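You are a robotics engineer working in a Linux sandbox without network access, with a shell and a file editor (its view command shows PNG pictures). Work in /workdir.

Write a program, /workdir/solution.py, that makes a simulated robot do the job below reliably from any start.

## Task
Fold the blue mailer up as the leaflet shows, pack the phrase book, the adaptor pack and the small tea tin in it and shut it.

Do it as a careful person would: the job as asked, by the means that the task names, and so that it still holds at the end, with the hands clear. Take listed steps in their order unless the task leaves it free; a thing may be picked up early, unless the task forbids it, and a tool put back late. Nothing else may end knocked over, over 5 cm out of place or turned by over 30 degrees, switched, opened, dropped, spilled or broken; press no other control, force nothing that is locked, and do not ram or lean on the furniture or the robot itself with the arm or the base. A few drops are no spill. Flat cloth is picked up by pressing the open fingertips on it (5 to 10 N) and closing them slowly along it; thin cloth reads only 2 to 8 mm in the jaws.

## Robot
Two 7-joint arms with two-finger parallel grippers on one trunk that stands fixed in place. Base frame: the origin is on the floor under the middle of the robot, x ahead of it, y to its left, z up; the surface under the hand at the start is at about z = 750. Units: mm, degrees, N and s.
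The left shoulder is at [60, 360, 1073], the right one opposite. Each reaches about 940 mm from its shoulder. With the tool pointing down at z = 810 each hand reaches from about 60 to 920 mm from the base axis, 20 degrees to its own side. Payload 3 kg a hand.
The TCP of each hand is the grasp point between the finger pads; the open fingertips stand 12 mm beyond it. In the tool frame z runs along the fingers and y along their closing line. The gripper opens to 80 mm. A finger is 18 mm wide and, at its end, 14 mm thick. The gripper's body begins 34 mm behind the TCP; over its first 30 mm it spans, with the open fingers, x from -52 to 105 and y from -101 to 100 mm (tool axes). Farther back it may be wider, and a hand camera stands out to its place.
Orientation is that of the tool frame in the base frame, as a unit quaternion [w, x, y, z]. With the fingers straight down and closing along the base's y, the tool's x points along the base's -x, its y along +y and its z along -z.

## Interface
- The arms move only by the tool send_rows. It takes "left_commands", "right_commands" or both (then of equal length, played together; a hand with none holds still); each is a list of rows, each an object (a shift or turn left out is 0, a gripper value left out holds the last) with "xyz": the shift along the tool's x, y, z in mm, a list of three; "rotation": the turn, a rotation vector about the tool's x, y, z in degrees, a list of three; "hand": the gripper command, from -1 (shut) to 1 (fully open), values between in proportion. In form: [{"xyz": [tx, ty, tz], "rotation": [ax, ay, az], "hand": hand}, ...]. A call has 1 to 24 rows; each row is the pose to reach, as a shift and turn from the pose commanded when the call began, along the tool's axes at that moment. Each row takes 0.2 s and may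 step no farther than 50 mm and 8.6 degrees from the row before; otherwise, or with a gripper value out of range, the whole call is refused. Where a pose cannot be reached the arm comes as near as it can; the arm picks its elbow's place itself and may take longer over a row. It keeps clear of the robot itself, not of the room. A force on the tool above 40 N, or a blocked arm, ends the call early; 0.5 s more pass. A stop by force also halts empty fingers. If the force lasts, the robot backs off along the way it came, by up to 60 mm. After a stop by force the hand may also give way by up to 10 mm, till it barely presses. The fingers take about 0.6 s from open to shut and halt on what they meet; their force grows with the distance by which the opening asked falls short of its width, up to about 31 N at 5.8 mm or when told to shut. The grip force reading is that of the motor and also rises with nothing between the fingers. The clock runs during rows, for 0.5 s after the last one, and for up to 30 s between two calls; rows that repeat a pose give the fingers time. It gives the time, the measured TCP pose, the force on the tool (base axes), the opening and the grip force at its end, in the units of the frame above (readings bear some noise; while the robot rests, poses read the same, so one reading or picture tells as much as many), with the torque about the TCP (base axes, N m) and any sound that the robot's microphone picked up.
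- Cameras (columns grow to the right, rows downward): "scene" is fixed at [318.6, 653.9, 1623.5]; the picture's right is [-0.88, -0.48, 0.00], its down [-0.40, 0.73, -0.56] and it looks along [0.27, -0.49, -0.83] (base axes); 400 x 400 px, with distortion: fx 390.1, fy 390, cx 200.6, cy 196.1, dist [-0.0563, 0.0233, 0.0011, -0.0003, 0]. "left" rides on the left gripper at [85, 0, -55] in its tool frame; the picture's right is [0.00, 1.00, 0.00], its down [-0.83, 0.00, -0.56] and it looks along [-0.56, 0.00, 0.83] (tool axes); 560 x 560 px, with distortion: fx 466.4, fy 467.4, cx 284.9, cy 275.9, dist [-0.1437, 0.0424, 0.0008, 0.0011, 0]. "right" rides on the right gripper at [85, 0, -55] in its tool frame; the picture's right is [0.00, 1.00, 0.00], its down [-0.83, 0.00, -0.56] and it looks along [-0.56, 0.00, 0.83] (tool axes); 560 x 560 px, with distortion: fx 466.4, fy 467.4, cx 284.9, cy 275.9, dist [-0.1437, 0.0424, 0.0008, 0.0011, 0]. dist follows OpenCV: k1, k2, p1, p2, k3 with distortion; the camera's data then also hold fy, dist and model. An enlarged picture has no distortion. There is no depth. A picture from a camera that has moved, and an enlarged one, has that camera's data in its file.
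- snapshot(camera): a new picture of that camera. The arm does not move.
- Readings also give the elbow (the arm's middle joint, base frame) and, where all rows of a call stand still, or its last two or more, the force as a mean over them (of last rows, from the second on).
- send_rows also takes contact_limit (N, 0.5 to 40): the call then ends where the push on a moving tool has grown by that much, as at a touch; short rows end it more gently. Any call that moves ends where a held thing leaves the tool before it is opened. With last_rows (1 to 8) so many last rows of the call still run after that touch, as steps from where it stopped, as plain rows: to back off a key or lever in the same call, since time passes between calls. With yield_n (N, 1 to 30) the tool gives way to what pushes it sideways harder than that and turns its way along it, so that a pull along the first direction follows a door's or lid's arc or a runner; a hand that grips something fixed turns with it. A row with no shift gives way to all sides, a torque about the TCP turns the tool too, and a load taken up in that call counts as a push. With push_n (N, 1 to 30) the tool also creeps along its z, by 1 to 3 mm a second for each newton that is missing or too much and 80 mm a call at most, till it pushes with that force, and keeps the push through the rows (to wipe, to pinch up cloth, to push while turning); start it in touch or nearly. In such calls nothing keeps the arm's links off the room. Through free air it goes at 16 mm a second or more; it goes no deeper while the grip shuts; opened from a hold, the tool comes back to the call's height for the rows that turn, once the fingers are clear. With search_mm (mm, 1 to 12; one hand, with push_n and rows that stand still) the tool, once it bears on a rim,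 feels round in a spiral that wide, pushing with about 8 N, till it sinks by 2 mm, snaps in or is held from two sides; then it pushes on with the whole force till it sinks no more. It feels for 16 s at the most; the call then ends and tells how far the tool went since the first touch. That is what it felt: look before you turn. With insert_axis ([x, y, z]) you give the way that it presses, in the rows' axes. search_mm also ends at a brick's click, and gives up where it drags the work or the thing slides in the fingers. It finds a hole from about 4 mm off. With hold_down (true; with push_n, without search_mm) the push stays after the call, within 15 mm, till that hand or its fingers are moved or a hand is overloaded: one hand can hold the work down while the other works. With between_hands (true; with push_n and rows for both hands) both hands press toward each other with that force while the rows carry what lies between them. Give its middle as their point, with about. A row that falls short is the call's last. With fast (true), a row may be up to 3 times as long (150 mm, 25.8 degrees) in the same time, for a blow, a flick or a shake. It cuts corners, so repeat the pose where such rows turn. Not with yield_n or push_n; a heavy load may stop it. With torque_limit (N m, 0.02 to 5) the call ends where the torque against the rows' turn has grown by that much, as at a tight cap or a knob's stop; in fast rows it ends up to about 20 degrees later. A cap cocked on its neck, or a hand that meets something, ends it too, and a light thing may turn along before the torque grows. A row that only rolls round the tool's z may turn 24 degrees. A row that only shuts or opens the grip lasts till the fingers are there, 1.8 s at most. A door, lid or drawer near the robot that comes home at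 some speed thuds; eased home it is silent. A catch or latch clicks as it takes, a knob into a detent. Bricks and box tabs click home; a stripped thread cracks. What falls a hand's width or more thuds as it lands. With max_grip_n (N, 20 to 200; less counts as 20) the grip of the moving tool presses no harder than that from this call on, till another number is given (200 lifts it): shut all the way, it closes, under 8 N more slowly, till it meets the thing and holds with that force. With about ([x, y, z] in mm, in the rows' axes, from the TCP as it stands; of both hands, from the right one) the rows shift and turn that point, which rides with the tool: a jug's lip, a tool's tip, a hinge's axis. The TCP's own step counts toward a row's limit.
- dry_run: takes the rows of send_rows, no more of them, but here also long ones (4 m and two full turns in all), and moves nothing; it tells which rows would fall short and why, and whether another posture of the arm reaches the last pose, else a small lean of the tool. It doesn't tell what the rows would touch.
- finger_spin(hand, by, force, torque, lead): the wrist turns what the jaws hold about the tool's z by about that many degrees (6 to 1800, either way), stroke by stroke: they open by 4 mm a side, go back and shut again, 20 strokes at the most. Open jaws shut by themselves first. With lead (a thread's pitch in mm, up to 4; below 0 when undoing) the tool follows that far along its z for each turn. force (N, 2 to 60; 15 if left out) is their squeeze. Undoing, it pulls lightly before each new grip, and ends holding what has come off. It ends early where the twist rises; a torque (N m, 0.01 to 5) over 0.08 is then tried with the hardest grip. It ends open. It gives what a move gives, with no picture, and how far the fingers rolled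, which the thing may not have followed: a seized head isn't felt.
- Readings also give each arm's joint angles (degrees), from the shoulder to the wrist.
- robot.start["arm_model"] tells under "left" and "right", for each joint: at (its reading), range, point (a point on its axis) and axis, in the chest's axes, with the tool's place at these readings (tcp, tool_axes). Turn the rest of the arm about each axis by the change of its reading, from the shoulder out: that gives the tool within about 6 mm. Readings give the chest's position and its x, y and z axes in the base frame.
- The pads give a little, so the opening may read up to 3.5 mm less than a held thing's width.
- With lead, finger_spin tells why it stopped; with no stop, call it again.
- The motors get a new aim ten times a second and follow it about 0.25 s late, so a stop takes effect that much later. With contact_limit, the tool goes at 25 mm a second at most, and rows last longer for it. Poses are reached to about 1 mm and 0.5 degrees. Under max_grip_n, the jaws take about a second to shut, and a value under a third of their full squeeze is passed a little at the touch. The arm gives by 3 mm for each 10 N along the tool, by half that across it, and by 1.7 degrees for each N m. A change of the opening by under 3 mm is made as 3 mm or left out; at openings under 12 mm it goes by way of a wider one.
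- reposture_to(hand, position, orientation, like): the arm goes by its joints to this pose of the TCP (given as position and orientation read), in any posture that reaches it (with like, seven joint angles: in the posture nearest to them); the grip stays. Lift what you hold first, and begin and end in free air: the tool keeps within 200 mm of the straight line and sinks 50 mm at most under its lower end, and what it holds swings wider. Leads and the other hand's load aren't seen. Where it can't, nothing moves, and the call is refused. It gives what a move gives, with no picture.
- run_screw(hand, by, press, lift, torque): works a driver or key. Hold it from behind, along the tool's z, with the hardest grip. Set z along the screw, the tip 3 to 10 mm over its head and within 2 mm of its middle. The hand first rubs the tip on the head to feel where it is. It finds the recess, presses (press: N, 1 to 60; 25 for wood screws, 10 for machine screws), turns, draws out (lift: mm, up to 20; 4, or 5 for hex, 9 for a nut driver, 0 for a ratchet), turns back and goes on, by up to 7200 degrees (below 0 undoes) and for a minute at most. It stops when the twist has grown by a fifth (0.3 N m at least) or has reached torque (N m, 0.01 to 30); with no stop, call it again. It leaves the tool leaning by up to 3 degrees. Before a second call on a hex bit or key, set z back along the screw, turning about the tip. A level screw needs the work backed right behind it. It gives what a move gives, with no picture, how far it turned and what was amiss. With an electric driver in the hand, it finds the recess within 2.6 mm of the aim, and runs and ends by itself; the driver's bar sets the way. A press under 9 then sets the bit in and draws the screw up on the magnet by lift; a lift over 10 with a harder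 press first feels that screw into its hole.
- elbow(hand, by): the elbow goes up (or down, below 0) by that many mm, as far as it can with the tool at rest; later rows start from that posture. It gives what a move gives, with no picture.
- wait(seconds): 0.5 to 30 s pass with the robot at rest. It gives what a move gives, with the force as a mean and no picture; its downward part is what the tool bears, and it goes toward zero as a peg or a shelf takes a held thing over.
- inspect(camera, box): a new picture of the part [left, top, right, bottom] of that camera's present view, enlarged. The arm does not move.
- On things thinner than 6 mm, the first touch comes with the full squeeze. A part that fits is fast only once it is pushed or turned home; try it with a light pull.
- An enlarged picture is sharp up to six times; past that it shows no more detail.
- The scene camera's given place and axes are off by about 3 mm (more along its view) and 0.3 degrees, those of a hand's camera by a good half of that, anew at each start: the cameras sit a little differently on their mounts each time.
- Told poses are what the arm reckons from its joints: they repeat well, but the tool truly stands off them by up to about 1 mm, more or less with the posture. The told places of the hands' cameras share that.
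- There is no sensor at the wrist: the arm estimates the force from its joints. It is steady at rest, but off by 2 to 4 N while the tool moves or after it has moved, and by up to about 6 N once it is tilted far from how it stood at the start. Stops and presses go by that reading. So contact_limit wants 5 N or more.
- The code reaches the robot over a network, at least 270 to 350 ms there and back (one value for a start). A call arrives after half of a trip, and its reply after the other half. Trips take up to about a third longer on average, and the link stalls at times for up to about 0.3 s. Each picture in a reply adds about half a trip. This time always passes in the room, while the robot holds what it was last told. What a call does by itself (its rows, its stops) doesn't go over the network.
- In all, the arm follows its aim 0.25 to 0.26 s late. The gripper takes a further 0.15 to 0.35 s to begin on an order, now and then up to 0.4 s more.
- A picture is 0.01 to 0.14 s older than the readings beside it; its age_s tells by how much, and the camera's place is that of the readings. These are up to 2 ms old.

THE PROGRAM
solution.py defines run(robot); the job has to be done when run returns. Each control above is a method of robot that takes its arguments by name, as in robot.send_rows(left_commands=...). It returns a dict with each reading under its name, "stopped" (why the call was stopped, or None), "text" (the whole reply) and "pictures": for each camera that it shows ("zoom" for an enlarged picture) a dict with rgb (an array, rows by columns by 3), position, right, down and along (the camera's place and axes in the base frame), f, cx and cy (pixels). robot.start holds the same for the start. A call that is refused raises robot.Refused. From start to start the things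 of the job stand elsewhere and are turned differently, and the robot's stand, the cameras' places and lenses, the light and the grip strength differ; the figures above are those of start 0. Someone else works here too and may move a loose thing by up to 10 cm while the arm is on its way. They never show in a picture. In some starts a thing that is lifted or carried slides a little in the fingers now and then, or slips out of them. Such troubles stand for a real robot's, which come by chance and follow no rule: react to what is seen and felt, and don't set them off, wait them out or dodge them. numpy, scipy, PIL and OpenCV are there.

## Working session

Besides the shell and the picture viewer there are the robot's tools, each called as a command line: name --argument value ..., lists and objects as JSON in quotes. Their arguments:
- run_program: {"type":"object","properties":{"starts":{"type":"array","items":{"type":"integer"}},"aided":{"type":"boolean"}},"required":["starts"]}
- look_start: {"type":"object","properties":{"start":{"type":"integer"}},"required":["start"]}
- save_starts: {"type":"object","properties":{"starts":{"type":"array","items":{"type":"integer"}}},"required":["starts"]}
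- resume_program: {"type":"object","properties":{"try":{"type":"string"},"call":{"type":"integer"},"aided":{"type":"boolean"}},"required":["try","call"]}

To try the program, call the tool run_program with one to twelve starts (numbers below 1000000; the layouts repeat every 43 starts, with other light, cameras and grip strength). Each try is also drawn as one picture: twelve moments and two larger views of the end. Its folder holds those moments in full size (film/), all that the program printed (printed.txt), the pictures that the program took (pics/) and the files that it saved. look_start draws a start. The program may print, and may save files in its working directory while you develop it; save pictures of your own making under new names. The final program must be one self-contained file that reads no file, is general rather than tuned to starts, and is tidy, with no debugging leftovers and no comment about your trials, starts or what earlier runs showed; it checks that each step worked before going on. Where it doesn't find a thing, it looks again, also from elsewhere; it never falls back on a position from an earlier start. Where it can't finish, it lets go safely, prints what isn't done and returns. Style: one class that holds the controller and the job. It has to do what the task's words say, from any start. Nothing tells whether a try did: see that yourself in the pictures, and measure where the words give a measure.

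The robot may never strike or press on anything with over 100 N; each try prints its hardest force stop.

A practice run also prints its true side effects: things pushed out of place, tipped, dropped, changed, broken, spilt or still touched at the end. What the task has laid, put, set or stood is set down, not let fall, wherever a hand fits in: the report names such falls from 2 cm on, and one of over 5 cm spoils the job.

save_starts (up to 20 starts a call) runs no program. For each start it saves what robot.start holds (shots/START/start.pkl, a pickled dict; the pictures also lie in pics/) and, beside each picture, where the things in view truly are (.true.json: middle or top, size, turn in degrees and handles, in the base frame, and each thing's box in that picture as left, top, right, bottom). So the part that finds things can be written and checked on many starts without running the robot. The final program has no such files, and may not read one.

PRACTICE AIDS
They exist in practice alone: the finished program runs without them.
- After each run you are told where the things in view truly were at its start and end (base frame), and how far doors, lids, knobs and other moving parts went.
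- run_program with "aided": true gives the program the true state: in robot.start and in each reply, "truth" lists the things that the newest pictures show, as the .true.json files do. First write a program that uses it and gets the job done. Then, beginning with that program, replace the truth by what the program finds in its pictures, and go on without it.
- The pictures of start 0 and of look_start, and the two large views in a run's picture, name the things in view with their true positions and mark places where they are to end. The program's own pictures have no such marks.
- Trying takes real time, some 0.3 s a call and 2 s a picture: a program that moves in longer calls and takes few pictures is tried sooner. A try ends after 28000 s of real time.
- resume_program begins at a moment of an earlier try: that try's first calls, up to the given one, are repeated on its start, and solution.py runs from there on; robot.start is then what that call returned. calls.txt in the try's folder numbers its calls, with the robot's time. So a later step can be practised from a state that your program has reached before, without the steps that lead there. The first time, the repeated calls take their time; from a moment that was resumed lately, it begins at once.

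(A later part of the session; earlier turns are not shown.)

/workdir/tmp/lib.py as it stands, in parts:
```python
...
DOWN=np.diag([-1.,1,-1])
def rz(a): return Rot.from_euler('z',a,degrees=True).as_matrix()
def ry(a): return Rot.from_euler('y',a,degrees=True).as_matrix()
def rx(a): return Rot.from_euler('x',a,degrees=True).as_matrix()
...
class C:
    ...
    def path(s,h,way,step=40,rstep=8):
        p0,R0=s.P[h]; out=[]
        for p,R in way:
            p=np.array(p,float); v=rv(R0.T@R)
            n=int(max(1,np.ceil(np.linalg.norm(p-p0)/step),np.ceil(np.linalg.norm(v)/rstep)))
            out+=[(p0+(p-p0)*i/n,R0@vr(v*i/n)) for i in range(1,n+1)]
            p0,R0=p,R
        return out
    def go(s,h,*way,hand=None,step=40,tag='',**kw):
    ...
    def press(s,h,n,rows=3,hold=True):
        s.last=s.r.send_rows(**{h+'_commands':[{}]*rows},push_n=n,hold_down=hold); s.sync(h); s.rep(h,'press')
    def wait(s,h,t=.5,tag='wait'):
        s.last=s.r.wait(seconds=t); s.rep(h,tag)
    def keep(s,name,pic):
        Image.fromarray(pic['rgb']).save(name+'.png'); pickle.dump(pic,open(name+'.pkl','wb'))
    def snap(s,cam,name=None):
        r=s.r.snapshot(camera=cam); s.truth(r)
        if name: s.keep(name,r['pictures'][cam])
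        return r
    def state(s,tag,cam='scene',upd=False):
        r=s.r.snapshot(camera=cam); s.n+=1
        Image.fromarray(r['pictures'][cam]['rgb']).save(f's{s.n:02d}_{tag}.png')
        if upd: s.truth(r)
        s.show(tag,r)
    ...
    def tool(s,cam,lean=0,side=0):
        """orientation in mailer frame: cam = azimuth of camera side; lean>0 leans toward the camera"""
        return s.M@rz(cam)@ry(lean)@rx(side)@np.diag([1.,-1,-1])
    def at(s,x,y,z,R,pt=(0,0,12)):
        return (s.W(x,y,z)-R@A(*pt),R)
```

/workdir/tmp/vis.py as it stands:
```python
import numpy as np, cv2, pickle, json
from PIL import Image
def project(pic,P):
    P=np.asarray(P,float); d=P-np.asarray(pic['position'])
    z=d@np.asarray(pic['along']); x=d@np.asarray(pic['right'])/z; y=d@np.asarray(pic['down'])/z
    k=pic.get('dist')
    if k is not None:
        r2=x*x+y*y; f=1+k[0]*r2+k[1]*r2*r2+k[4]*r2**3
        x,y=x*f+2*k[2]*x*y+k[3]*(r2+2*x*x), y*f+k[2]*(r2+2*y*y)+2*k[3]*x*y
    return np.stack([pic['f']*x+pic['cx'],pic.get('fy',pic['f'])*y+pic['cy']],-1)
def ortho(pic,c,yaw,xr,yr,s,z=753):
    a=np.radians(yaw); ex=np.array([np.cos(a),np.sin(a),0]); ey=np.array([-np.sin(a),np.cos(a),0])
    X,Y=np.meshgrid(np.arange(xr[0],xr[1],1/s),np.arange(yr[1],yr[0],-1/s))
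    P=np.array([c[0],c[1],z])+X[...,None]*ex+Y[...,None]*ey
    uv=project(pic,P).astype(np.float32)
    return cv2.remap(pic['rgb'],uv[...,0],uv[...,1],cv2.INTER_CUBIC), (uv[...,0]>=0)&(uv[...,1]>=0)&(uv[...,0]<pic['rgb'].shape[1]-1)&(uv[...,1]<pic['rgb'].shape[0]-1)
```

run_program --starts '[27]' --aided true

```text
start 27: the program ran to its end; ended at 38 s after 21 calls; force stops 0; side effects: gift box is still touched; picture: runs/009_start27/film.png
truly, at the start (base frame, mm): blue mailer middle [538.0, -7.0, 751.0], turned -91.0 degrees; phrase book middle [520.0, -345.0, 762.0], turned 121.0 degrees; blue mailer inside top [542.0, -7.0, 753.0], turned -91.0 degrees; adaptor pack middle [604.0, -299.0, 763.0], turned 114.0 degrees; small tea tin middle [676.0, -260.0, 762.0], turned 118.0 degrees; gift tray middle [589.0, -308.0, 754.0], turned 118.0 degrees; blue mailer right inner wall middle [533.0, -194.0, 751.0], turned to 0.0 degrees (shut 90.0, open 0.0); blue mailer left outer wall middle [541.0, 115.0, 751.0], turned to -0.0 degrees (shut 90.0, open 0.0); blue mailer right wall top middle [534.0, -162.0, 751.0], turned to 0.0 degrees (shut 90.0, open 0.0); blue mailer left back ear middle [625.0, 105.0, 751.0], turned to 0.0 degrees (shut 90.0, open 0.0); blue mailer left wall top middle [541.0, 147.0, 751.0], turned to 0.0 degrees (shut 90.0, open 0.0); blue mailer left inner wall middle [542.0, 179.0, 751.0], turned to 0.0 degrees (shut 90.0, open 0.0); blue mailer right front ear middle [451.0, -120.0, 751.0], turned to -0.0 degrees (shut 90.0, open 0.0); blue mailer left front ear middle [456.0, 110.0, 751.0], turned to -0.0 degrees (shut 90.0, open 0.0); blue mailer right outer wall middle [535.0, -130.0, 751.0], turned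 to -0.0 degrees (shut 90.0, open 0.0); blue mailer back wall middle [623.0, -10.0, 751.0], turned to -0.0 degrees (shut 90.0, open 0.0)
truly, at the end (base frame, mm): blue mailer middle [538.0, -7.0, 751.0], turned -92.0 degrees; phrase book middle [520.0, -345.0, 762.0], turned 121.0 degrees; blue mailer inside top [542.0, -7.0, 753.0], turned -92.0 degrees; adaptor pack middle [604.0, -299.0, 763.0], turned 114.0 degrees; small tea tin middle [676.0, -260.0, 762.0], turned 118.0 degrees; blue mailer back wall middle [624.0, -9.0, 752.0], turned to 0.0 degrees (shut 90.0, open 0.0); blue mailer front wall middle [453.0, -5.0, 752.0], turned to 0.7 degrees (shut 90.0, open 0.0); blue mailer left front ear middle [457.0, 110.0, 752.0], turned to 0.0 degrees (shut 90.0, open 0.0); blue mailer left back ear middle [625.0, 105.0, 752.0], turned to 0.0 degrees (shut 90.0, open 0.0); blue mailer right back ear middle [619.0, -124.0, 752.0], turned to 0.0 degrees (shut 90.0, open 0.0); blue mailer lid middle [708.0, -12.0, 752.0], turned to -0.0 degrees (shut 90.0, open 0.0); blue mailer left outer wall middle [542.0, 115.0, 752.0], turned to 0.0 degrees (shut 90.0, open 0.0); blue mailer right outer wall middle [535.0, -130.0, 752.0], turned to 0.0 degrees (shut 90.0, open 0.0); blue mailer left wall top middle [542.0, 148.0, 752.0], turned to -0.0 degrees (shut 90.0, open 0.0); blue mailer left lid wing middle [711.0, 91.0, 752.0], turned to 0.0 degrees (shut 90.0, open 0.0); blue mailer right lid wing middle [706.0, -115.0, 752.0], turned to 0.0 degrees (shut 90.0, open 0.0)
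truly, parts that move: blue mailer right inner wall turns from 90 (shut) to 0 (open) degrees: 0 at the start, 0 to 0 on the way, 0 at the end; blue mailer left outer wall turns from 90 (shut) to 0 (open) degrees: -0 at the start, -0 to -0 on the way, 0 at the end; blue mailer right wall top turns from 90 (shut) to 0 (open) degrees: 0 at the start, 0 to 0 on the way, -0 at the end; blue mailer left back ear turns from 90 (shut) to 0 (open) degrees: 0 at the start, 0 to 0 on the way, 0 at the end; blue mailer left wall top turns from 90 (shut) to 0 (open) degrees: 0 at the start, 0 to 0 on the way, -0 at the end; blue mailer left inner wall turns from 90 (shut) to 0 (open) degrees: 0 at the start, 0 to 0 on the way, 0 at the end; blue mailer right front ear turns from 90 (shut) to 0 (open) degrees: -0 at the start, -0 to -0 on the way, 0 at the end; blue mailer left front ear turns from 90 (shut) to 0 (open) degrees: -0 at the start, -0 to -0 on the way, 0 at the end
2  l -199.8,-135.2,199.3 e 0.1,-0.2,-0.7 F -1,1,-0 w0 oF -0,-0,0 | 0,0,1 -91 0 
## s [0, 0, 1] -91.0 0 fw=0 lbe=0 lfe=-0 liw=0 low=-0 lwt=0 rfe=-0 riw=0 row=-0 rwt=0
6  r 0.0,37.3,19.4 e 0.0,0.1,-0.1 F 1,-0,-1 w80 oF -0,0,0 | 0,0,1 -91 0 
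8 hold r 0.4,37.6,8.7 e 0.4,0.4,0.2 F 0,-1,0 w80 oF -0,1,0 | 0,0,1 -91 0 
10 press r 0.1,37.0,7.6 e 0.0,0.0,0.0 F 3,4,17 w80 oF -0,1,0 | 0,0,1 -91 0 
13  l -29.7,-131.3,9.8 e 0.3,-0.3,-0.2 F -2,0,0 w0 oF 2,2,19 | 0,-1,1 -91 0 
14 down l -29.6,-131.3,1.0 e 0.4,-0.3,0.2 F -1,-0,0 w0 oF 3,2,19 | 0,-1,1 -91 0 
16 in l -29.5,-124.4,0.7 e 0.5,-0.4,-0.1 F -1,-1,1 w0 oF 3,3,19 | 0,-1,1 -91 0 
17 in l -29.5,-124.4,0.7 e 0.5,-2.3,-0.1 F 0,-7,1 w0 oF 3,3,19 | 0,-1,1 -91 0 
18 in l -29.5,-124.3,0.7 e 0.5,-3.2,-0.1 F -2,-9,2 w0 oF 3,3,19 | 0,-1,1 -91 0 
19 in l -29.6,-124.2,0.7 e 0.4,-4.1,-0.1 F -2,-12,3 w0 oF 3,3,18 | 0,-1,1 -91 0 
20 in l -29.6,-124.1,0.7 e 0.4,-5.0,-0.1 F -1,-12,3 w0 oF 3,3,18 | 0,-1,1 -91 0 
22 a2 l -29.8,-123.2,1.9 e 0.2,-4.2,-0.8 F 0,-8,-0 w0 oF 2,5,18 | 0,0,2 -92 0 fw=1
23 a4 l -29.9,-123.0,3.1 e 0.1,-4.1,-1.4 F -2,-9,-0 w0 oF 2,5,18 | 0,0,2 -92 0 fw=2
24 a8 l -29.2,-118.4,8.6 e 0.8,0.1,0.4 F -1,1,0 w0 oF 2,5,18 | 0,0,1 -92 0 fw=1
26 a12 l -29.3,-117.7,12.0 e 0.7,0.1,0.1 F -1,-0,0 w0 oF 2,5,18 | 0,0,1 -92 0 fw=1
29 a20 l -29.9,-115.6,19.1 e 0.1,0.1,0.0 F -1,-1,-0 w0 oF 2,5,18 | 0,0,1 -92 0 fw=1
32 a30 l -30.4,-112.0,27.9 e -0.4,-0.2,0.4 F -1,-0,-1 w0 oF 2,5,18 | 0,0,1 -92 0 fw=1
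35 a44 l -29.8,-103.9,37.6 e 0.2,0.0,-0.4 F -1,1,-0 w0 oF 2,5,18 | 0,0,1 -92 0 fw=1
37  l -29.6,-134.4,39.9 e 0.3,-0.4,-0.1 F -2,1,0 w0 oF 2,5,18 | 0,0,1 -92 0 fw=1
## s [0, 0, 1] -92.0 0 bw=0 fw=1 lbe=0 lfe=0 low=0 lwt=-0 l=-0 rbe=0 rfe=0 row=0 rwt=-0
```

```bash
cd /workdir; cat > tmp/e.py <<'E'
def run(robot):
    c=C(robot)
    c.go('right',([500,-60,1000],DOWN),hand=-0.5)
    Rl=rz(-90)@ry(-56)@DOWN
    c.go('left',([500,200,1100],rz(-90)@DOWN),([500,190,1040],Rl),([500,100,1029],Rl))
    def z(n):
        p=c.snap('left')['pictures']['left']
        c.keep(n,robot.inspect(camera='left',box=[225,215,345,335])['pictures']['zoom'])
    z('h0z')
    c.go('left',([500,190,1040],Rl))
    c.go('right',([500,-60,1000],rz(90)@DOWN))
    c.go('left',([500,100,1029],Rl))
    z('h1z')
E
cat tmp/lib.py tmp/e.py > solution.py
```

```text
(no output)
```

run_program --starts '[27]'

```text
start 27: the program crashed; ended at 2 s after 1 calls; force stops 0; side effects: none; picture: runs/010_start27/film.png
truly, at the start (base frame, mm): blue mailer middle [538.0, -7.0, 751.0], turned -91.0 degrees; phrase book middle [520.0, -345.0, 762.0], turned 121.0 degrees; blue mailer inside top [542.0, -7.0, 753.0], turned -91.0 degrees; adaptor pack middle [604.0, -299.0, 763.0], turned 114.0 degrees; small tea tin middle [676.0, -260.0, 762.0], turned 118.0 degrees; gift tray middle [589.0, -308.0, 754.0], turned 118.0 degrees; blue mailer right inner wall middle [533.0, -194.0, 751.0], turned to 0.0 degrees (shut 90.0, open 0.0); blue mailer left outer wall middle [541.0, 115.0, 751.0], turned to -0.0 degrees (shut 90.0, open 0.0); blue mailer right wall top middle [534.0, -162.0, 751.0], turned to 0.0 degrees (shut 90.0, open 0.0); blue mailer left back ear middle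 [625.0, 105.0, 751.0], turned to 0.0 degrees (shut 90.0, open 0.0); blue mailer left wall top middle [541.0, 147.0, 751.0], turned to 0.0 degrees (shut 90.0, open 0.0); blue mailer left inner wall middle [542.0, 179.0, 751.0], turned to 0.0 degrees (shut 90.0, open 0.0); blue mailer right front ear middle [451.0, -120.0, 751.0], turned to -0.0 degrees (shut 90.0, open 0.0); blue mailer left front ear middle [456.0, 110.0, 751.0], turned to -0.0 degrees (shut 90.0, open 0.0); blue mailer right outer wall middle [535.0, -130.0, 751.0], turned to -0.0 degrees (shut 90.0, open 0.0); blue mailer back wall middle [623.0, -10.0, 751.0], turned to -0.0 degrees (shut 90.0, open 0.0)
truly, at the end (base frame, mm): blue mailer middle [538.0, -7.0, 751.0], turned -91.0 degrees; phrase book middle [520.0, -345.0, 762.0], turned 121.0 degrees; blue mailer inside top [542.0, -7.0, 753.0], turned -91.0 degrees; adaptor pack middle [604.0, -299.0, 763.0], turned 114.0 degrees; small tea tin middle [676.0, -260.0, 762.0], turned 118.0 degrees; blue mailer front wall middle [452.0, -5.0, 751.0], turned to 0.0 degrees (shut 90.0, open 0.0); blue mailer right outer wall middle [535.0, -130.0, 751.0], turned to -0.0 degrees (shut 90.0, open 0.0); blue mailer right front ear middle [451.0, -120.0, 751.0], turned to -0.0 degrees (shut 90.0, open 0.0); blue mailer right wall top middle [534.0, -162.0, 751.0], turned to 0.0 degrees (shut 90.0, open 0.0); blue mailer back wall middle [623.0, -10.0, 751.0], turned to -0.0 degrees (shut 90.0, open 0.0); blue mailer right back ear middle [619.0, -124.0, 751.0], turned to 0.0 degrees (shut 90.0, open 0.0); blue mailer right inner wall middle [533.0, -194.0, 751.0], turned to 0.0 degrees (shut 90.0, open 0.0); blue mailer left front ear middle [456.0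, 110.0, 751.0], turned to -0.0 degrees (shut 90.0, open 0.0); blue mailer left outer wall middle [541.0, 115.0, 751.0], turned to -0.0 degrees (shut 90.0, open 0.0); blue mailer left back ear middle [625.0, 105.0, 751.0], turned to 0.0 degrees (shut 90.0, open 0.0); blue mailer left wall top middle [541.0, 147.0, 751.0], turned to 0.0 degrees (shut 90.0, open 0.0)
truly, parts that move: blue mailer right inner wall turns from 90 (shut) to 0 (open) degrees: 0 at the start, 0 to 0 on the way, 0 at the end; blue mailer left outer wall turns from 90 (shut) to 0 (open) degrees: -0 at the start, -0 to -0 on the way, -0 at the end; blue mailer right wall top turns from 90 (shut) to 0 (open) degrees: 0 at the start, 0 to 0 on the way, 0 at the end; blue mailer left back ear turns from 90 (shut) to 0 (open) degrees: 0 at the start, 0 to 0 on the way, 0 at the end; blue mailer left wall top turns from 90 (shut) to 0 (open) degrees: 0 at the start, 0 to 0 on the way, 0 at the end; blue mailer left inner wall turns from 90 (shut) to 0 (open) degrees: 0 at the start, 0 to 0 on the way, 0 at the end; blue mailer right front ear turns from 90 (shut) to 0 (open) degrees: -0 at the start, -0 to -0 on the way, -0 at the end; blue mailer left front ear turns from 90 (shut) to 0 (open) degrees: -0 at the start, -0 to -0 on the way, -0 at the end
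Traceback (most recent call last):
  File "solution.py", line 82, in run
    c.go('right',([500,-60,1000],DOWN),hand=-0.5)
    ~~~~^^^^^^^^^^^^^^^^^^^^^^^^^^^^^^^^^^^^^^^^^
  File "solution.py", line 44, in go
    s.rep(h,tag)
    ~~~~~^^^^^^^
  File "solution.py", line 53, in rep
    print(f"{L['time_s']:.0f} {tag} {h[0]}",f(s.M.T@(p+12*R[:,2]-s.o)),'e',f(s.M.T@e),'F',g(s.M.T@np.array(L[h+'_wrist_force'])),'w%.0f'%L[h+'_width'],'oF',g(s.M.T@np.array(L[o+'_wrist_force'])),*[l for l in L['text'].split('\n') if 'sound' in l or 'short' in l or 'heard' in l],
                                              ^^^
AttributeError: 'C' object has no attribute 'M'
```

```bash
cd /workdir; python3 - <<'E'
import sys,glob; sys.path.insert(0,'/workdir/tmp')
from vis import *
d=sorted(glob.glob('/workdir/runs/*'))[-1]+'/'
outs=[]
for n,yp in (('h0z',-38),('h1z',-55)):
    p=pickle.load(open(d+n+'.pkl','rb'))
    s=10
    X,Z=np.meshgrid(np.arange(-30,30,1/s),np.arange(20,-20,-1/s))
    P=np.stack([500-X,np.full_like(X,yp),1000+Z],-1)
    uv=project(p,P).astype(np.float32)
    o=cv2.remap(p['rgb'],uv[...,0],uv[...,1],cv2.INTER_CUBIC)
    o=(255*(o/255.)**.6).astype(np.uint8)
    for x in range(-25,30,5):
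        cv2.line(o,(int((x+30)*s),0),(int((x+30)*s),8),(255,0,0),1); cv2.putText(o,str(x),(int((x+30)*s)-10,20),0,.35,(255,0,0))
    for y in range(-15,20,5):
        cv2.line(o,(0,int((20-y)*s)),(8,int((20-y)*s)),(255,0,0),1); cv2.putText(o,str(y),(10,int((20-y)*s)+4),0,.35,(255,0,0))
    outs.append(o); print(p['position'])
Image.fromarray(np.hstack(outs)).save('/workdir/tmp/m.png')
E
```

```text
Traceback (most recent call last):
  File "<stdin>", line 6, in <module>
FileNotFoundError: [Errno 2] No such file or directory: '/workdir/runs/010_start27/h0z.pkl'
```

View /workdir/tmp/m.png

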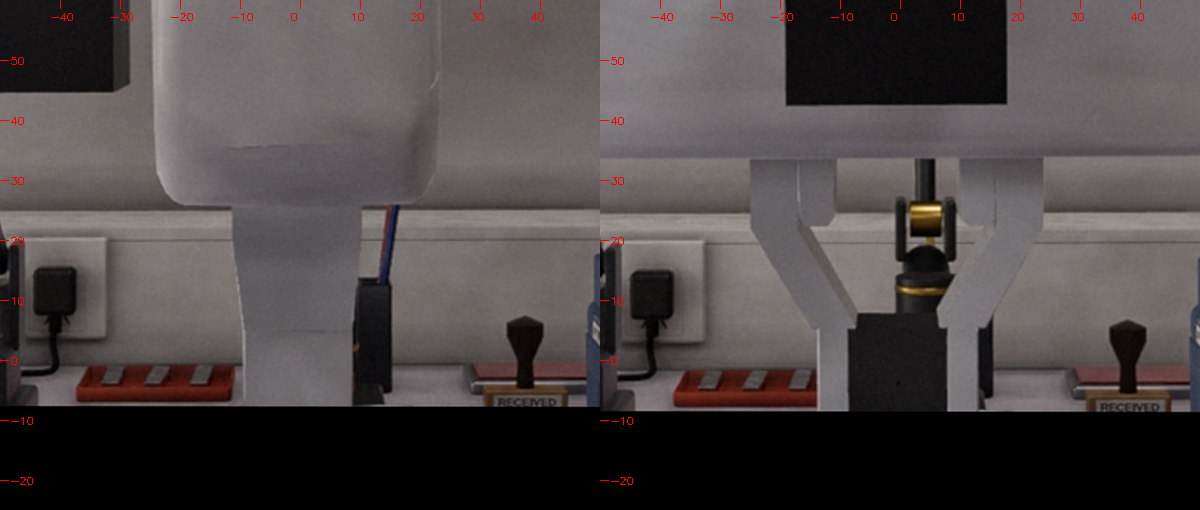

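run_program --starts '[27]' --aided true

```text
start 27: the program ran to its end; ended at 16 s after 9 calls; force stops 0; side effects: none; picture: runs/011_start27/film.png
truly, at the start (base frame, mm): blue mailer middle [538.0, -7.0, 751.0], turned -91.0 degrees; phrase book middle [520.0, -345.0, 762.0], turned 121.0 degrees; blue mailer inside top [542.0, -7.0, 753.0], turned -91.0 degrees; adaptor pack middle [604.0, -299.0, 763.0], turned 114.0 degrees; small tea tin middle [676.0, -260.0, 762.0], turned 118.0 degrees; gift tray middle [589.0, -308.0, 754.0], turned 118.0 degrees; blue mailer right inner wall middle [533.0, -194.0, 751.0], turned to 0.0 degrees (shut 90.0, open 0.0); blue mailer left outer wall middle [541.0, 115.0, 751.0], turned to -0.0 degrees (shut 90.0, open 0.0); blue mailer right wall top middle [534.0, -162.0, 751.0], turned to 0.0 degrees (shut 90.0, open 0.0); blue mailer left back ear middle [625.0, 105.0, 751.0], turned to 0.0 degrees (shut 90.0, open 0.0); blue mailer left wall top middle [541.0, 147.0, 751.0], turned to 0.0 degrees (shut 90.0, open 0.0); blue mailer left inner wall middle [542.0, 179.0, 751.0], turned to 0.0 degrees (shut 90.0, open 0.0); blue mailer right front ear middle [451.0, -120.0, 751.0], turned to -0.0 degrees (shut 90.0, open 0.0); blue mailer left front ear middle [456.0, 110.0, 751.0], turned to -0.0 degrees (shut 90.0, open 0.0); blue mailer right outer wall middle [535.0, -130.0, 751.0], turned to -0.0 degrees (shut 90.0, open 0.0); blue mailer back wall middle [623.0, -10.0, 751.0], turned to -0.0 degrees (shut 90.0, open 0.0)
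truly, at the end (base frame, mm): blue mailer middle [538.0, -7.0, 751.0], turned -91.0 degrees; phrase book middle [520.0, -345.0, 762.0], turned 121.0 degrees; blue mailer inside top [542.0, -7.0, 753.0], turned -91.0 degrees; adaptor pack middle [604.0, -299.0, 763.0], turned 114.0 degrees; small tea tin middle [676.0, -260.0, 762.0], turned 118.0 degrees; blue mailer front wall middle [452.0, -5.0, 751.0], turned to 0.0 degrees (shut 90.0, open 0.0); blue mailer right outer wall middle [535.0, -130.0, 751.0], turned to -0.0 degrees (shut 90.0, open 0.0); blue mailer right front ear middle [451.0, -120.0, 751.0], turned to -0.0 degrees (shut 90.0, open 0.0); blue mailer right wall top middle [534.0, -162.0, 751.0], turned to 0.0 degrees (shut 90.0, open 0.0); blue mailer left outer wall middle [541.0, 115.0, 751.0], turned to -0.0 degrees (shut 90.0, open 0.0); blue mailer left front ear middle [456.0, 110.0, 751.0], turned to -0.0 degrees (shut 90.0, open 0.0); blue mailer back wall middle [623.0, -10.0, 751.0], turned to -0.0 degrees (shut 90.0, open 0.0); blue mailer right back ear middle [619.0, -124.0, 751.0], turned to 0.0 degrees (shut 90.0, open 0.0); blue mailer right inner wall middle [533.0, -194.0, 751.0], turned to 0.0 degrees (shut 90.0, open 0.0); blue mailer left wall top middle [541.0, 147.0, 751.0], turned to 0.0 degrees (shut 90.0, open 0.0); blue mailer left inner wall middle [542.0, 179.0, 751.0], turned to 0.0 degrees (shut 90.0, open 0.0)
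truly, parts that move: blue mailer right inner wall turns from 90 (shut) to 0 (open) degrees: 0 at the start, 0 to 0 on the way, 0 at the end; blue mailer left outer wall turns from 90 (shut) to 0 (open) degrees: -0 at the start, -0 to -0 on the way, -0 at the end; blue mailer right wall top turns from 90 (shut) to 0 (open) degrees: 0 at the start, 0 to 0 on the way, 0 at the end; blue mailer left back ear turns from 90 (shut) to 0 (open) degrees: 0 at the start, 0 to 0 on the way, 0 at the end; blue mailer left wall top turns from 90 (shut) to 0 (open) degrees: 0 at the start, 0 to 0 on the way, 0 at the end; blue mailer left inner wall turns from 90 (shut) to 0 (open) degrees: 0 at the start, 0 to 0 on the way, 0 at the end; blue mailer right front ear turns from 90 (shut) to 0 (open) degrees: -0 at the start, -0 to -0 on the way, -0 at the end; blue mailer left front ear turns from 90 (shut) to 0 (open) degrees: -0 at the start, -0 to -0 on the way, -0 at the end
2  r 53.6,-37.1,237.7 e -0.1,-0.1,-0.3 F 1,-1,0 w20 oF -1,-0,0 | 0,0,1 -91 0 
8  l -96.1,-40.2,272.3 e 0.3,-0.5,0.0 F -2,1,-2 w80 oF 0,-1,-0 | 0,0,1 -91 0 
10  l -186.5,-41.4,282.8 e -0.2,-0.2,-0.5 F -1,2,-1 w80 oF 0,0,0 | 0,0,1 -91 0 
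14  r 53.9,-36.3,238.1 e 0.3,0.7,0.1 F -0,0,-0 w20 oF -1,2,-1 | 0,0,1 -91 0 
15  l -96.3,-39.7,271.7 e 0.1,0.0,-0.6 F -1,1,0 w80 oF -0,0,0 | 0,0,1 -91 0
```

```bash
cd /workdir; python3 - <<'E'
import sys,glob; sys.path.insert(0,'/workdir/tmp')
from vis import *
d=sorted(glob.glob('/workdir/runs/*'))[-1]+'/'
outs=[]
for n,yp in (('h0z',-38),('h1z',-55)):
    p=pickle.load(open(d+n+'.pkl','rb'))
    s=10
    X,Z=np.meshgrid(np.arange(-30,30,1/s),np.arange(20,-20,-1/s))
    P=np.stack([500-X,np.full_like(X,yp),1000+Z],-1)
    uv=project(p,P).astype(np.float32)
    o=cv2.remap(p['rgb'],uv[...,0],uv[...,1],cv2.INTER_CUBIC)
    o=(255*(o/255.)**.6).astype(np.uint8)
    for x in range(-25,30,5):
        cv2.line(o,(int((x+30)*s),0),(int((x+30)*s),8),(255,0,0),1); cv2.putText(o,str(x),(int((x+30)*s)-10,20),0,.35,(255,0,0))
    for y in range(-15,20,5):
        cv2.line(o,(0,int((20-y)*s)),(8,int((20-y)*s)),(255,0,0),1); cv2.putText(o,str(y),(10,int((20-y)*s)+4),0,.35,(255,0,0))
    outs.append(o); print(p['position'])
Image.fromarray(np.hstack(outs)).save('/workdir/tmp/m.png')
E
```

```text
[499.2 194.1 989.3]
[499.2 193.8 989.1]
```

View /workdir/tmp/m.png

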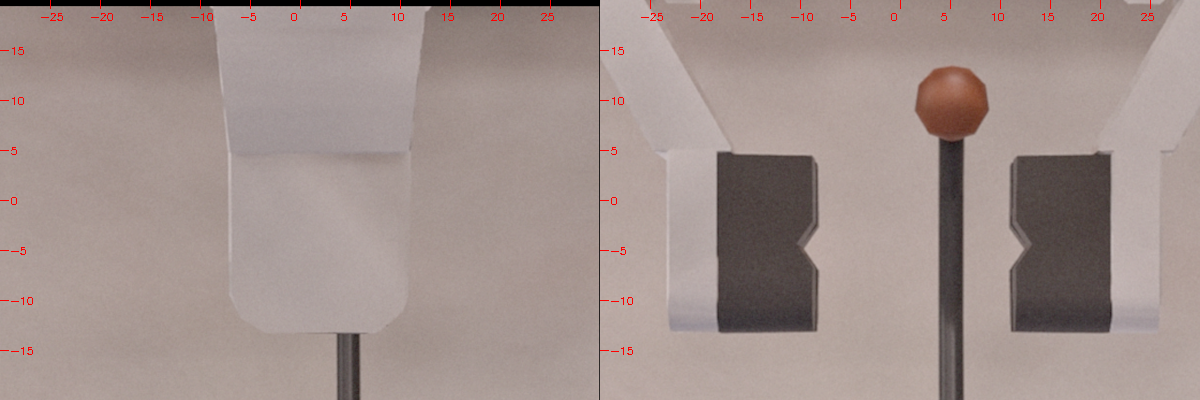

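```bash
cd /workdir
cat > tmp/e.py <<'E'
def run(robot):
    c=C(robot)
    Rr=c.tool(-90,-30); Rl=c.tool(180,0,-3)
    print(np.round(c.M.T@Rl,2))
    c.go('left',c.at(-200,-75,200,Rl),hand=1)
    c.state('s')
    c.go('right',c.at(0,45,150,Rr,(-9,0,12)),c.at(0,45,15,Rr,(-9,0,12)),hand=1)
    c.go('right',c.at(0,45,4,Rr,(-9,0,12)),step=4,tag='hold')
    c.press('right',18,8)
    F=(0,-40,12); X=-55
    c.go('left',c.at(-200,-120,60,Rl,F),c.at(X,-120,10,Rl,F))
    c.go('left',c.at(X,-120,1.2,Rl,F),step=3,tag='down')
    for y in (-115,-112,-111):
        c.go('left',c.at(X,y,1.2,Rl,F),step=3,tag='in')
    def arc(a,r=54.5): return c.at(X,-56.5-r*np.cos(np.radians(a)),1.2+r*np.sin(np.radians(a)),Rl,F)
    c.go('left',*[arc(a) for a in range(2,13,2)],tag='a12')
    c.go('left',*[arc(a) for a in range(15,31,3)],tag='a30')
    c.go('left',*[arc(a) for a in range(33,46,3)],tag='a45')
    c.go('left',c.at(X,-115,38,Rl,F),step=5)
    c.state('s')
    c.go('left',c.at(X,-115,100,Rl,F))
    Rl=c.tool(-90,0,2)
    print(np.round(c.M.T@Rl,2))
    F=(0,-54.5,12)
    c.go('left',c.at(-222,0,100,Rl,F),c.at(-222,0,10,Rl,F))
    c.go('left',c.at(-222,0,.8,Rl,F),step=3)
    for x in (-217,-214,-212):
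        c.go('left',c.at(x,0,.8,Rl,F),step=3,tag='in')
    def arc(a,r=119): return c.at(-93-r*np.cos(np.radians(a)),0,.8+r*np.sin(np.radians(a)),Rl,F)
    c.go('left',*[arc(a) for a in range(1,7,1)],tag='a6')
    c.go('left',*[arc(a) for a in range(8,21,2)],tag='a20')
    c.state('s')
E
python3 - <<'E'
exec(open('/workdir/tmp/lib.py').read())
print(np.round(rz(180)@rx(-3)@np.diag([1.,-1,-1]),2)); print(np.round(rz(-90)@rx(2)@np.diag([1.,-1,-1]),2))
E
```

```text
[[-1.    0.    0.  ]
 [ 0.    1.    0.05]
 [ 0.    0.05 -1.  ]]
[[ 0.   -1.    0.03]
 [-1.   -0.    0.  ]
 [ 0.   -0.03 -1.  ]]
```

```bash
cd /workdir; sed -i 's/c.tool(-90,0,2)/c.tool(-90,0,-2)/; /print(np.round/d' tmp/e.py; cat tmp/lib.py tmp/e.py > solution.py
```

```text
(no output)
```

run_program --starts '[27]' --aided true

```text
start 27: the program ran to its end; ended at 39 s after 24 calls; force stops 1, the hardest at 40 N; side effects: gift box is still touched; picture: runs/012_start27/film.png
truly, at the start (base frame, mm): blue mailer middle [538.0, -7.0, 751.0], turned -91.0 degrees; phrase book middle [520.0, -345.0, 762.0], turned 121.0 degrees; blue mailer inside top [542.0, -7.0, 753.0], turned -91.0 degrees; adaptor pack middle [604.0, -299.0, 763.0], turned 114.0 degrees; small tea tin middle [676.0, -260.0, 762.0], turned 118.0 degrees; gift tray middle [589.0, -308.0, 754.0], turned 118.0 degrees; blue mailer right inner wall middle [533.0, -194.0, 751.0], turned to 0.0 degrees (shut 90.0, open 0.0); blue mailer left outer wall middle [541.0, 115.0, 751.0], turned to -0.0 degrees (shut 90.0, open 0.0); blue mailer right wall top middle [534.0, -162.0, 751.0], turned to 0.0 degrees (shut 90.0, open 0.0); blue mailer left back ear middle [625.0, 105.0, 751.0], turned to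 0.0 degrees (shut 90.0, open 0.0); blue mailer left wall top middle [541.0, 147.0, 751.0], turned to 0.0 degrees (shut 90.0, open 0.0); blue mailer left inner wall middle [542.0, 179.0, 751.0], turned to 0.0 degrees (shut 90.0, open 0.0); blue mailer right front ear middle [451.0, -120.0, 751.0], turned to -0.0 degrees (shut 90.0, open 0.0); blue mailer left front ear middle [456.0, 110.0, 751.0], turned to -0.0 degrees (shut 90.0, open 0.0); blue mailer right outer wall middle [535.0, -130.0, 751.0], turned to -0.0 degrees (shut 90.0, open 0.0); blue mailer back wall middle [623.0, -10.0, 751.0], turned to -0.0 degrees (shut 90.0, open 0.0)
truly, at the end (base frame, mm): blue mailer middle [537.0, -7.0, 751.0], turned -92.0 degrees; phrase book middle [520.0, -345.0, 762.0], turned 121.0 degrees; blue mailer inside top [541.0, -7.0, 753.0], turned -92.0 degrees; adaptor pack middle [604.0, -299.0, 763.0], turned 114.0 degrees; small tea tin middle [676.0, -260.0, 762.0], turned 118.0 degrees; blue mailer back wall middle [623.0, -10.0, 751.0], turned to -0.0 degrees (shut 90.0, open 0.0); blue mailer front wall middle [453.0, -4.0, 755.0], turned to 7.4 degrees (shut 90.0, open 0.0); blue mailer left back ear middle [625.0, 105.0, 752.0], turned to 0.0 degrees (shut 90.0, open 0.0); blue mailer right back ear middle [618.0, -124.0, 752.0], turned to 0.0 degrees (shut 90.0, open 0.0); blue mailer lid middle [707.0, -12.0, 751.0], turned to 0.0 degrees (shut 90.0, open 0.0); blue mailer left outer wall middle [541.0, 116.0, 752.0], turned to 0.5 degrees (shut 90.0, open 0.0); blue mailer right outer wall middle [534.0, -129.0, 752.0], turned to 0.4 degrees (shut 90.0, open 0.0); blue mailer left wall top middle [543.0, 148.0, 752.0], turned to -0.0 degrees (shut 90.0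, open 0.0); blue mailer left lid wing middle [711.0, 91.0, 752.0], turned to 0.0 degrees (shut 90.0, open 0.0); blue mailer right lid wing middle [704.0, -116.0, 752.0], turned to 0.0 degrees (shut 90.0, open 0.0); blue mailer left inner wall middle [544.0, 180.0, 752.0], turned to -0.0 degrees (shut 90.0, open 0.0)
truly, parts that move: blue mailer right inner wall turns from 90 (shut) to 0 (open) degrees: 0 at the start, 0 to 0 on the way, 0 at the end; blue mailer left outer wall turns from 90 (shut) to 0 (open) degrees: -0 at the start, -0 to 0.8 on the way, 0.5 at the end; blue mailer right wall top turns from 90 (shut) to 0 (open) degrees: 0 at the start, 0 to 0 on the way, -0 at the end; blue mailer left back ear turns from 90 (shut) to 0 (open) degrees: 0 at the start, 0 to 0 on the way, 0 at the end; blue mailer left wall top turns from 90 (shut) to 0 (open) degrees: 0 at the start, 0 to 0 on the way, -0 at the end; blue mailer left inner wall turns from 90 (shut) to 0 (open) degrees: 0 at the start, 0 to 0 on the way, -0 at the end; blue mailer right front ear turns from 90 (shut) to 0 (open) degrees: -0 at the start, -0 to -0 on the way, -0 at the end; blue mailer left front ear turns from 90 (shut) to 0 (open) degrees: -0 at the start, -0 to -0 on the way, -0 at the end
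w80 oF -1,0,0 | 0,0,1 -91 0 
## s [0, 0, 1] -91.0 0 bw=-0 fw=0 lbe=0 lfe=-0 liw=0 low=-0 lwt=0 rfe=-0 riw=0 rwt=0
7  r -0.0,37.8,20.0 e -0.1,0.6,0.5 F 1,-2,-0 w80 oF -1,0,-0 | 0,0,1 -91 0 
9 hold r 0.2,37.9,8.8 e 0.1,0.7,0.3 F 0,0,0 w80 oF -1,1,-0 | 0,0,1 -91 0 
11 press r 0.2,37.1,7.6 e 0.0,0.0,0.0 F 3,5,17 w80 oF -1,1,-0 | 0,-1,1 -91 0 
14  l -54.7,-80.0,12.0 e 0.3,0.0,-0.1 F 0,0,-0 w80 oF 3,5,17 | 0,-1,1 -91 0 
15 down l -54.7,-80.2,3.4 e 0.3,-0.2,0.1 F -1,-0,-0 w80 oF 4,5,17 | 0,-1,1 -91 0 
17 in l -55.2,-75.5,2.9 e -0.2,-0.5,-0.4 F -2,-1,-1 w80 oF 3,5,17 | 0,-1,1 -91 0 
18 in l -55.1,-75.2,2.6 e -0.1,-3.1,-0.7 F -2,-8,1 w80 oF 3,5,17 | 0,-1,1 -91 0 
19 in l -55.0,-75.1,2.4 e 0.0,-4.0,-0.9 F -4,-10,2 w80 oF 3,5,16 | 0,-1,1 -91 0 
21 a12 l -55.3,-74.1,12.9 e -0.3,-4.2,-1.7 F -3,-10,-0 w80 oF 4,6,17 | 0,-1,3 -92 1 bw=1 fw=6
23 a30 l -55.7,-70.3,28.4 e -0.7,-6.4,-2.1 F -5,-16,-0 w80 oF 3,7,17 | 0,0,5 -92 4 bw=4 fw=14 low=1 row=1
STOP stopped in row 4 (right hand): the force on the tool passed its limit at 40 N (the reading
25 a45 l -55.4,-64.5,34.9 e 0.0,0.0,0.0 F -1,1,-0 w80 oF 0,1,-1 | 0,-1,1 -92 0 fw=7
26  l -54.5,-74.4,40.0 e 0.5,0.7,-0.1 F -2,1,-1 w80 oF 1,1,-2 | 0,-1,2 -92 0 fw=7
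## s [0, -1, 2] -92.0 0 bw=0 fw=7 lbe=0 liw=-0 llw=0 low=0 lwt=-0 l=-0 rbe=0 row=0 rwt=-0
28  l -55.0,-74.9,69.8 e 0.0,0.2,-32.3 F -1,-0,-1 w80 oF 1,1,-1 left hand out of reach, approached as far as the arm can: row 2 (row 2: the arm would meet the other arm; short by 32.0 mm and 0.0 degrees) | 0,-1,1 -92 0 fw=7
29  l -56.2,-74.2,69.7 e 219.8,-74.8,57.8 F -1,1,-0 w80 oF 1,1,-1 left hand out of reach, approached as far as the arm can: row 1 (row 1: the arm would meet the other arm; short by 18.0 mm and 7.0 degrees) | 0,-1,1 -92 0 fw=7
31  l -55.9,-74.0,60.4 e 220.1,-74.6,57.7 F -1,2,0 w80 oF 1,1,-1 | 0,-1,1 -92 0 fw=7
32 in l -56.4,-79.3,60.8 e 214.6,-79.9,58.1 F -1,1,1 w80 oF 1,1,-1 | 0,-1,1 -92 0 fw=7
34 in l -56.8,-82.4,60.5 e 211.2,-83.0,57.8 F -1,0,-0 w80 oF 1,1,-1 | 0,-1,1 -92 0 fw=7
35 in l -56.2,-84.5,60.5 e 209.8,-85.1,57.8 F -1,1,-0 w80 oF 1,1,-1 | 0,-1,2 -92 0 fw=7
37 a6 l -55.9,-85.5,72.5 e 209.5,-86.1,57.4 F -2,0,-0 w80 oF 1,1,-1 | 0,-1,1 -92 0 fw=7
39 a20 l -55.8,-87.5,84.3 e 203.0,-88.1,40.9 F -2,-0,-1 w80 oF 1,1,-1 left hand out of reach, approached as far as the arm can: row 4 (row 4: the arm would meet the other arm; short by 5.0 mm and 0.0 degrees) | 0,-1,1 -92 0 fw=7
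## s [0, -1, 1] -92.0 0 bw=-0 fw=7 lbe=0 llw=0 low=0 lwt=-0 l=0 rbe=0 rlw=0 row=0 rwt=-0
```

```bash
cd /workdir
cat > tmp/e.py <<'E'
def run(robot):
    c=C(robot)
    Rr=c.tool(0,8); Rl=c.tool(180,5,-3)
    c.go('left',c.at(-200,-75,200,Rl),hand=1)
    c.state('s')
    c.go('right',c.at(62,0,150,Rr),c.at(62,0,15,Rr),c.at(62,0,6,Rr),hand=.9)
    c.press('right',20,8)
    F=(0,-40,12); X=-55
    c.go('left',c.at(-200,-120,60,Rl,F),c.at(X,-120,10,Rl,F))
    c.go('left',c.at(X,-120,1.6,Rl,F),c.at(X,-113,1.6,Rl,F),step=3,tag='down')
    def arc(a,r=55.5): return c.at(X,-56.5-r*np.cos(np.radians(a)),1.6+r*np.sin(np.radians(a)),Rl,F)
    c.go('left',arc(0),*[arc(a) for a in range(2,13,2)],tag='a12')
    c.go('left',*[arc(a) for a in range(15,31,3)],tag='a30')
    c.go('left',*[arc(a,56.5) for a in range(33,52,3)],tag='a51')
    c.go('left',c.at(X,-118,44,Rl,F),step=5,tag='rel')
    def pin(a,r=40):
        R=c.tool(180,0,a-90)
        return c.at(X,-56.5-r*np.cos(np.radians(a)),1.4+r*np.sin(np.radians(a)),R)
    c.go('left',c.at(X,-125,70,Rl,F),pin(56,75),hand=.25)
    c.go('left',pin(56),step=10)
    c.go('left',pin(56),hand=-1,tag='grip')
    c.go('right',c.at(62,0,30,Rr),c.at(160,0,150,Rr))
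    c.state('s')
    a0=56
    for a in (70,90,105,120,132):
        c.go('left',*[pin(b) for b in np.linspace(a0,a,8)],tag='to%d'%a)
        a0=a-16
        c.go('left',*[pin(b) for b in np.linspace(a,a0,4)])
        c.go('left',pin(a0),hand=0,tag='open')
        c.go('left',pin(a0),hand=-1,tag='shut')
    c.go('left',pin(a0),hand=0,tag='open')
    c.wait('left',20)
E
python3 - <<'E'
exec(open('/workdir/tmp/lib.py').read())
print(np.round(rz(180)@rx(56-90)@np.diag([1.,-1,-1]),2))
E
```

```text
[[-1.    0.    0.  ]
 [ 0.    0.83  0.56]
 [ 0.    0.56 -0.83]]
```

```bash
cd /workdir; cat tmp/lib.py tmp/e.py > solution.py
```

```text
(no output)
```

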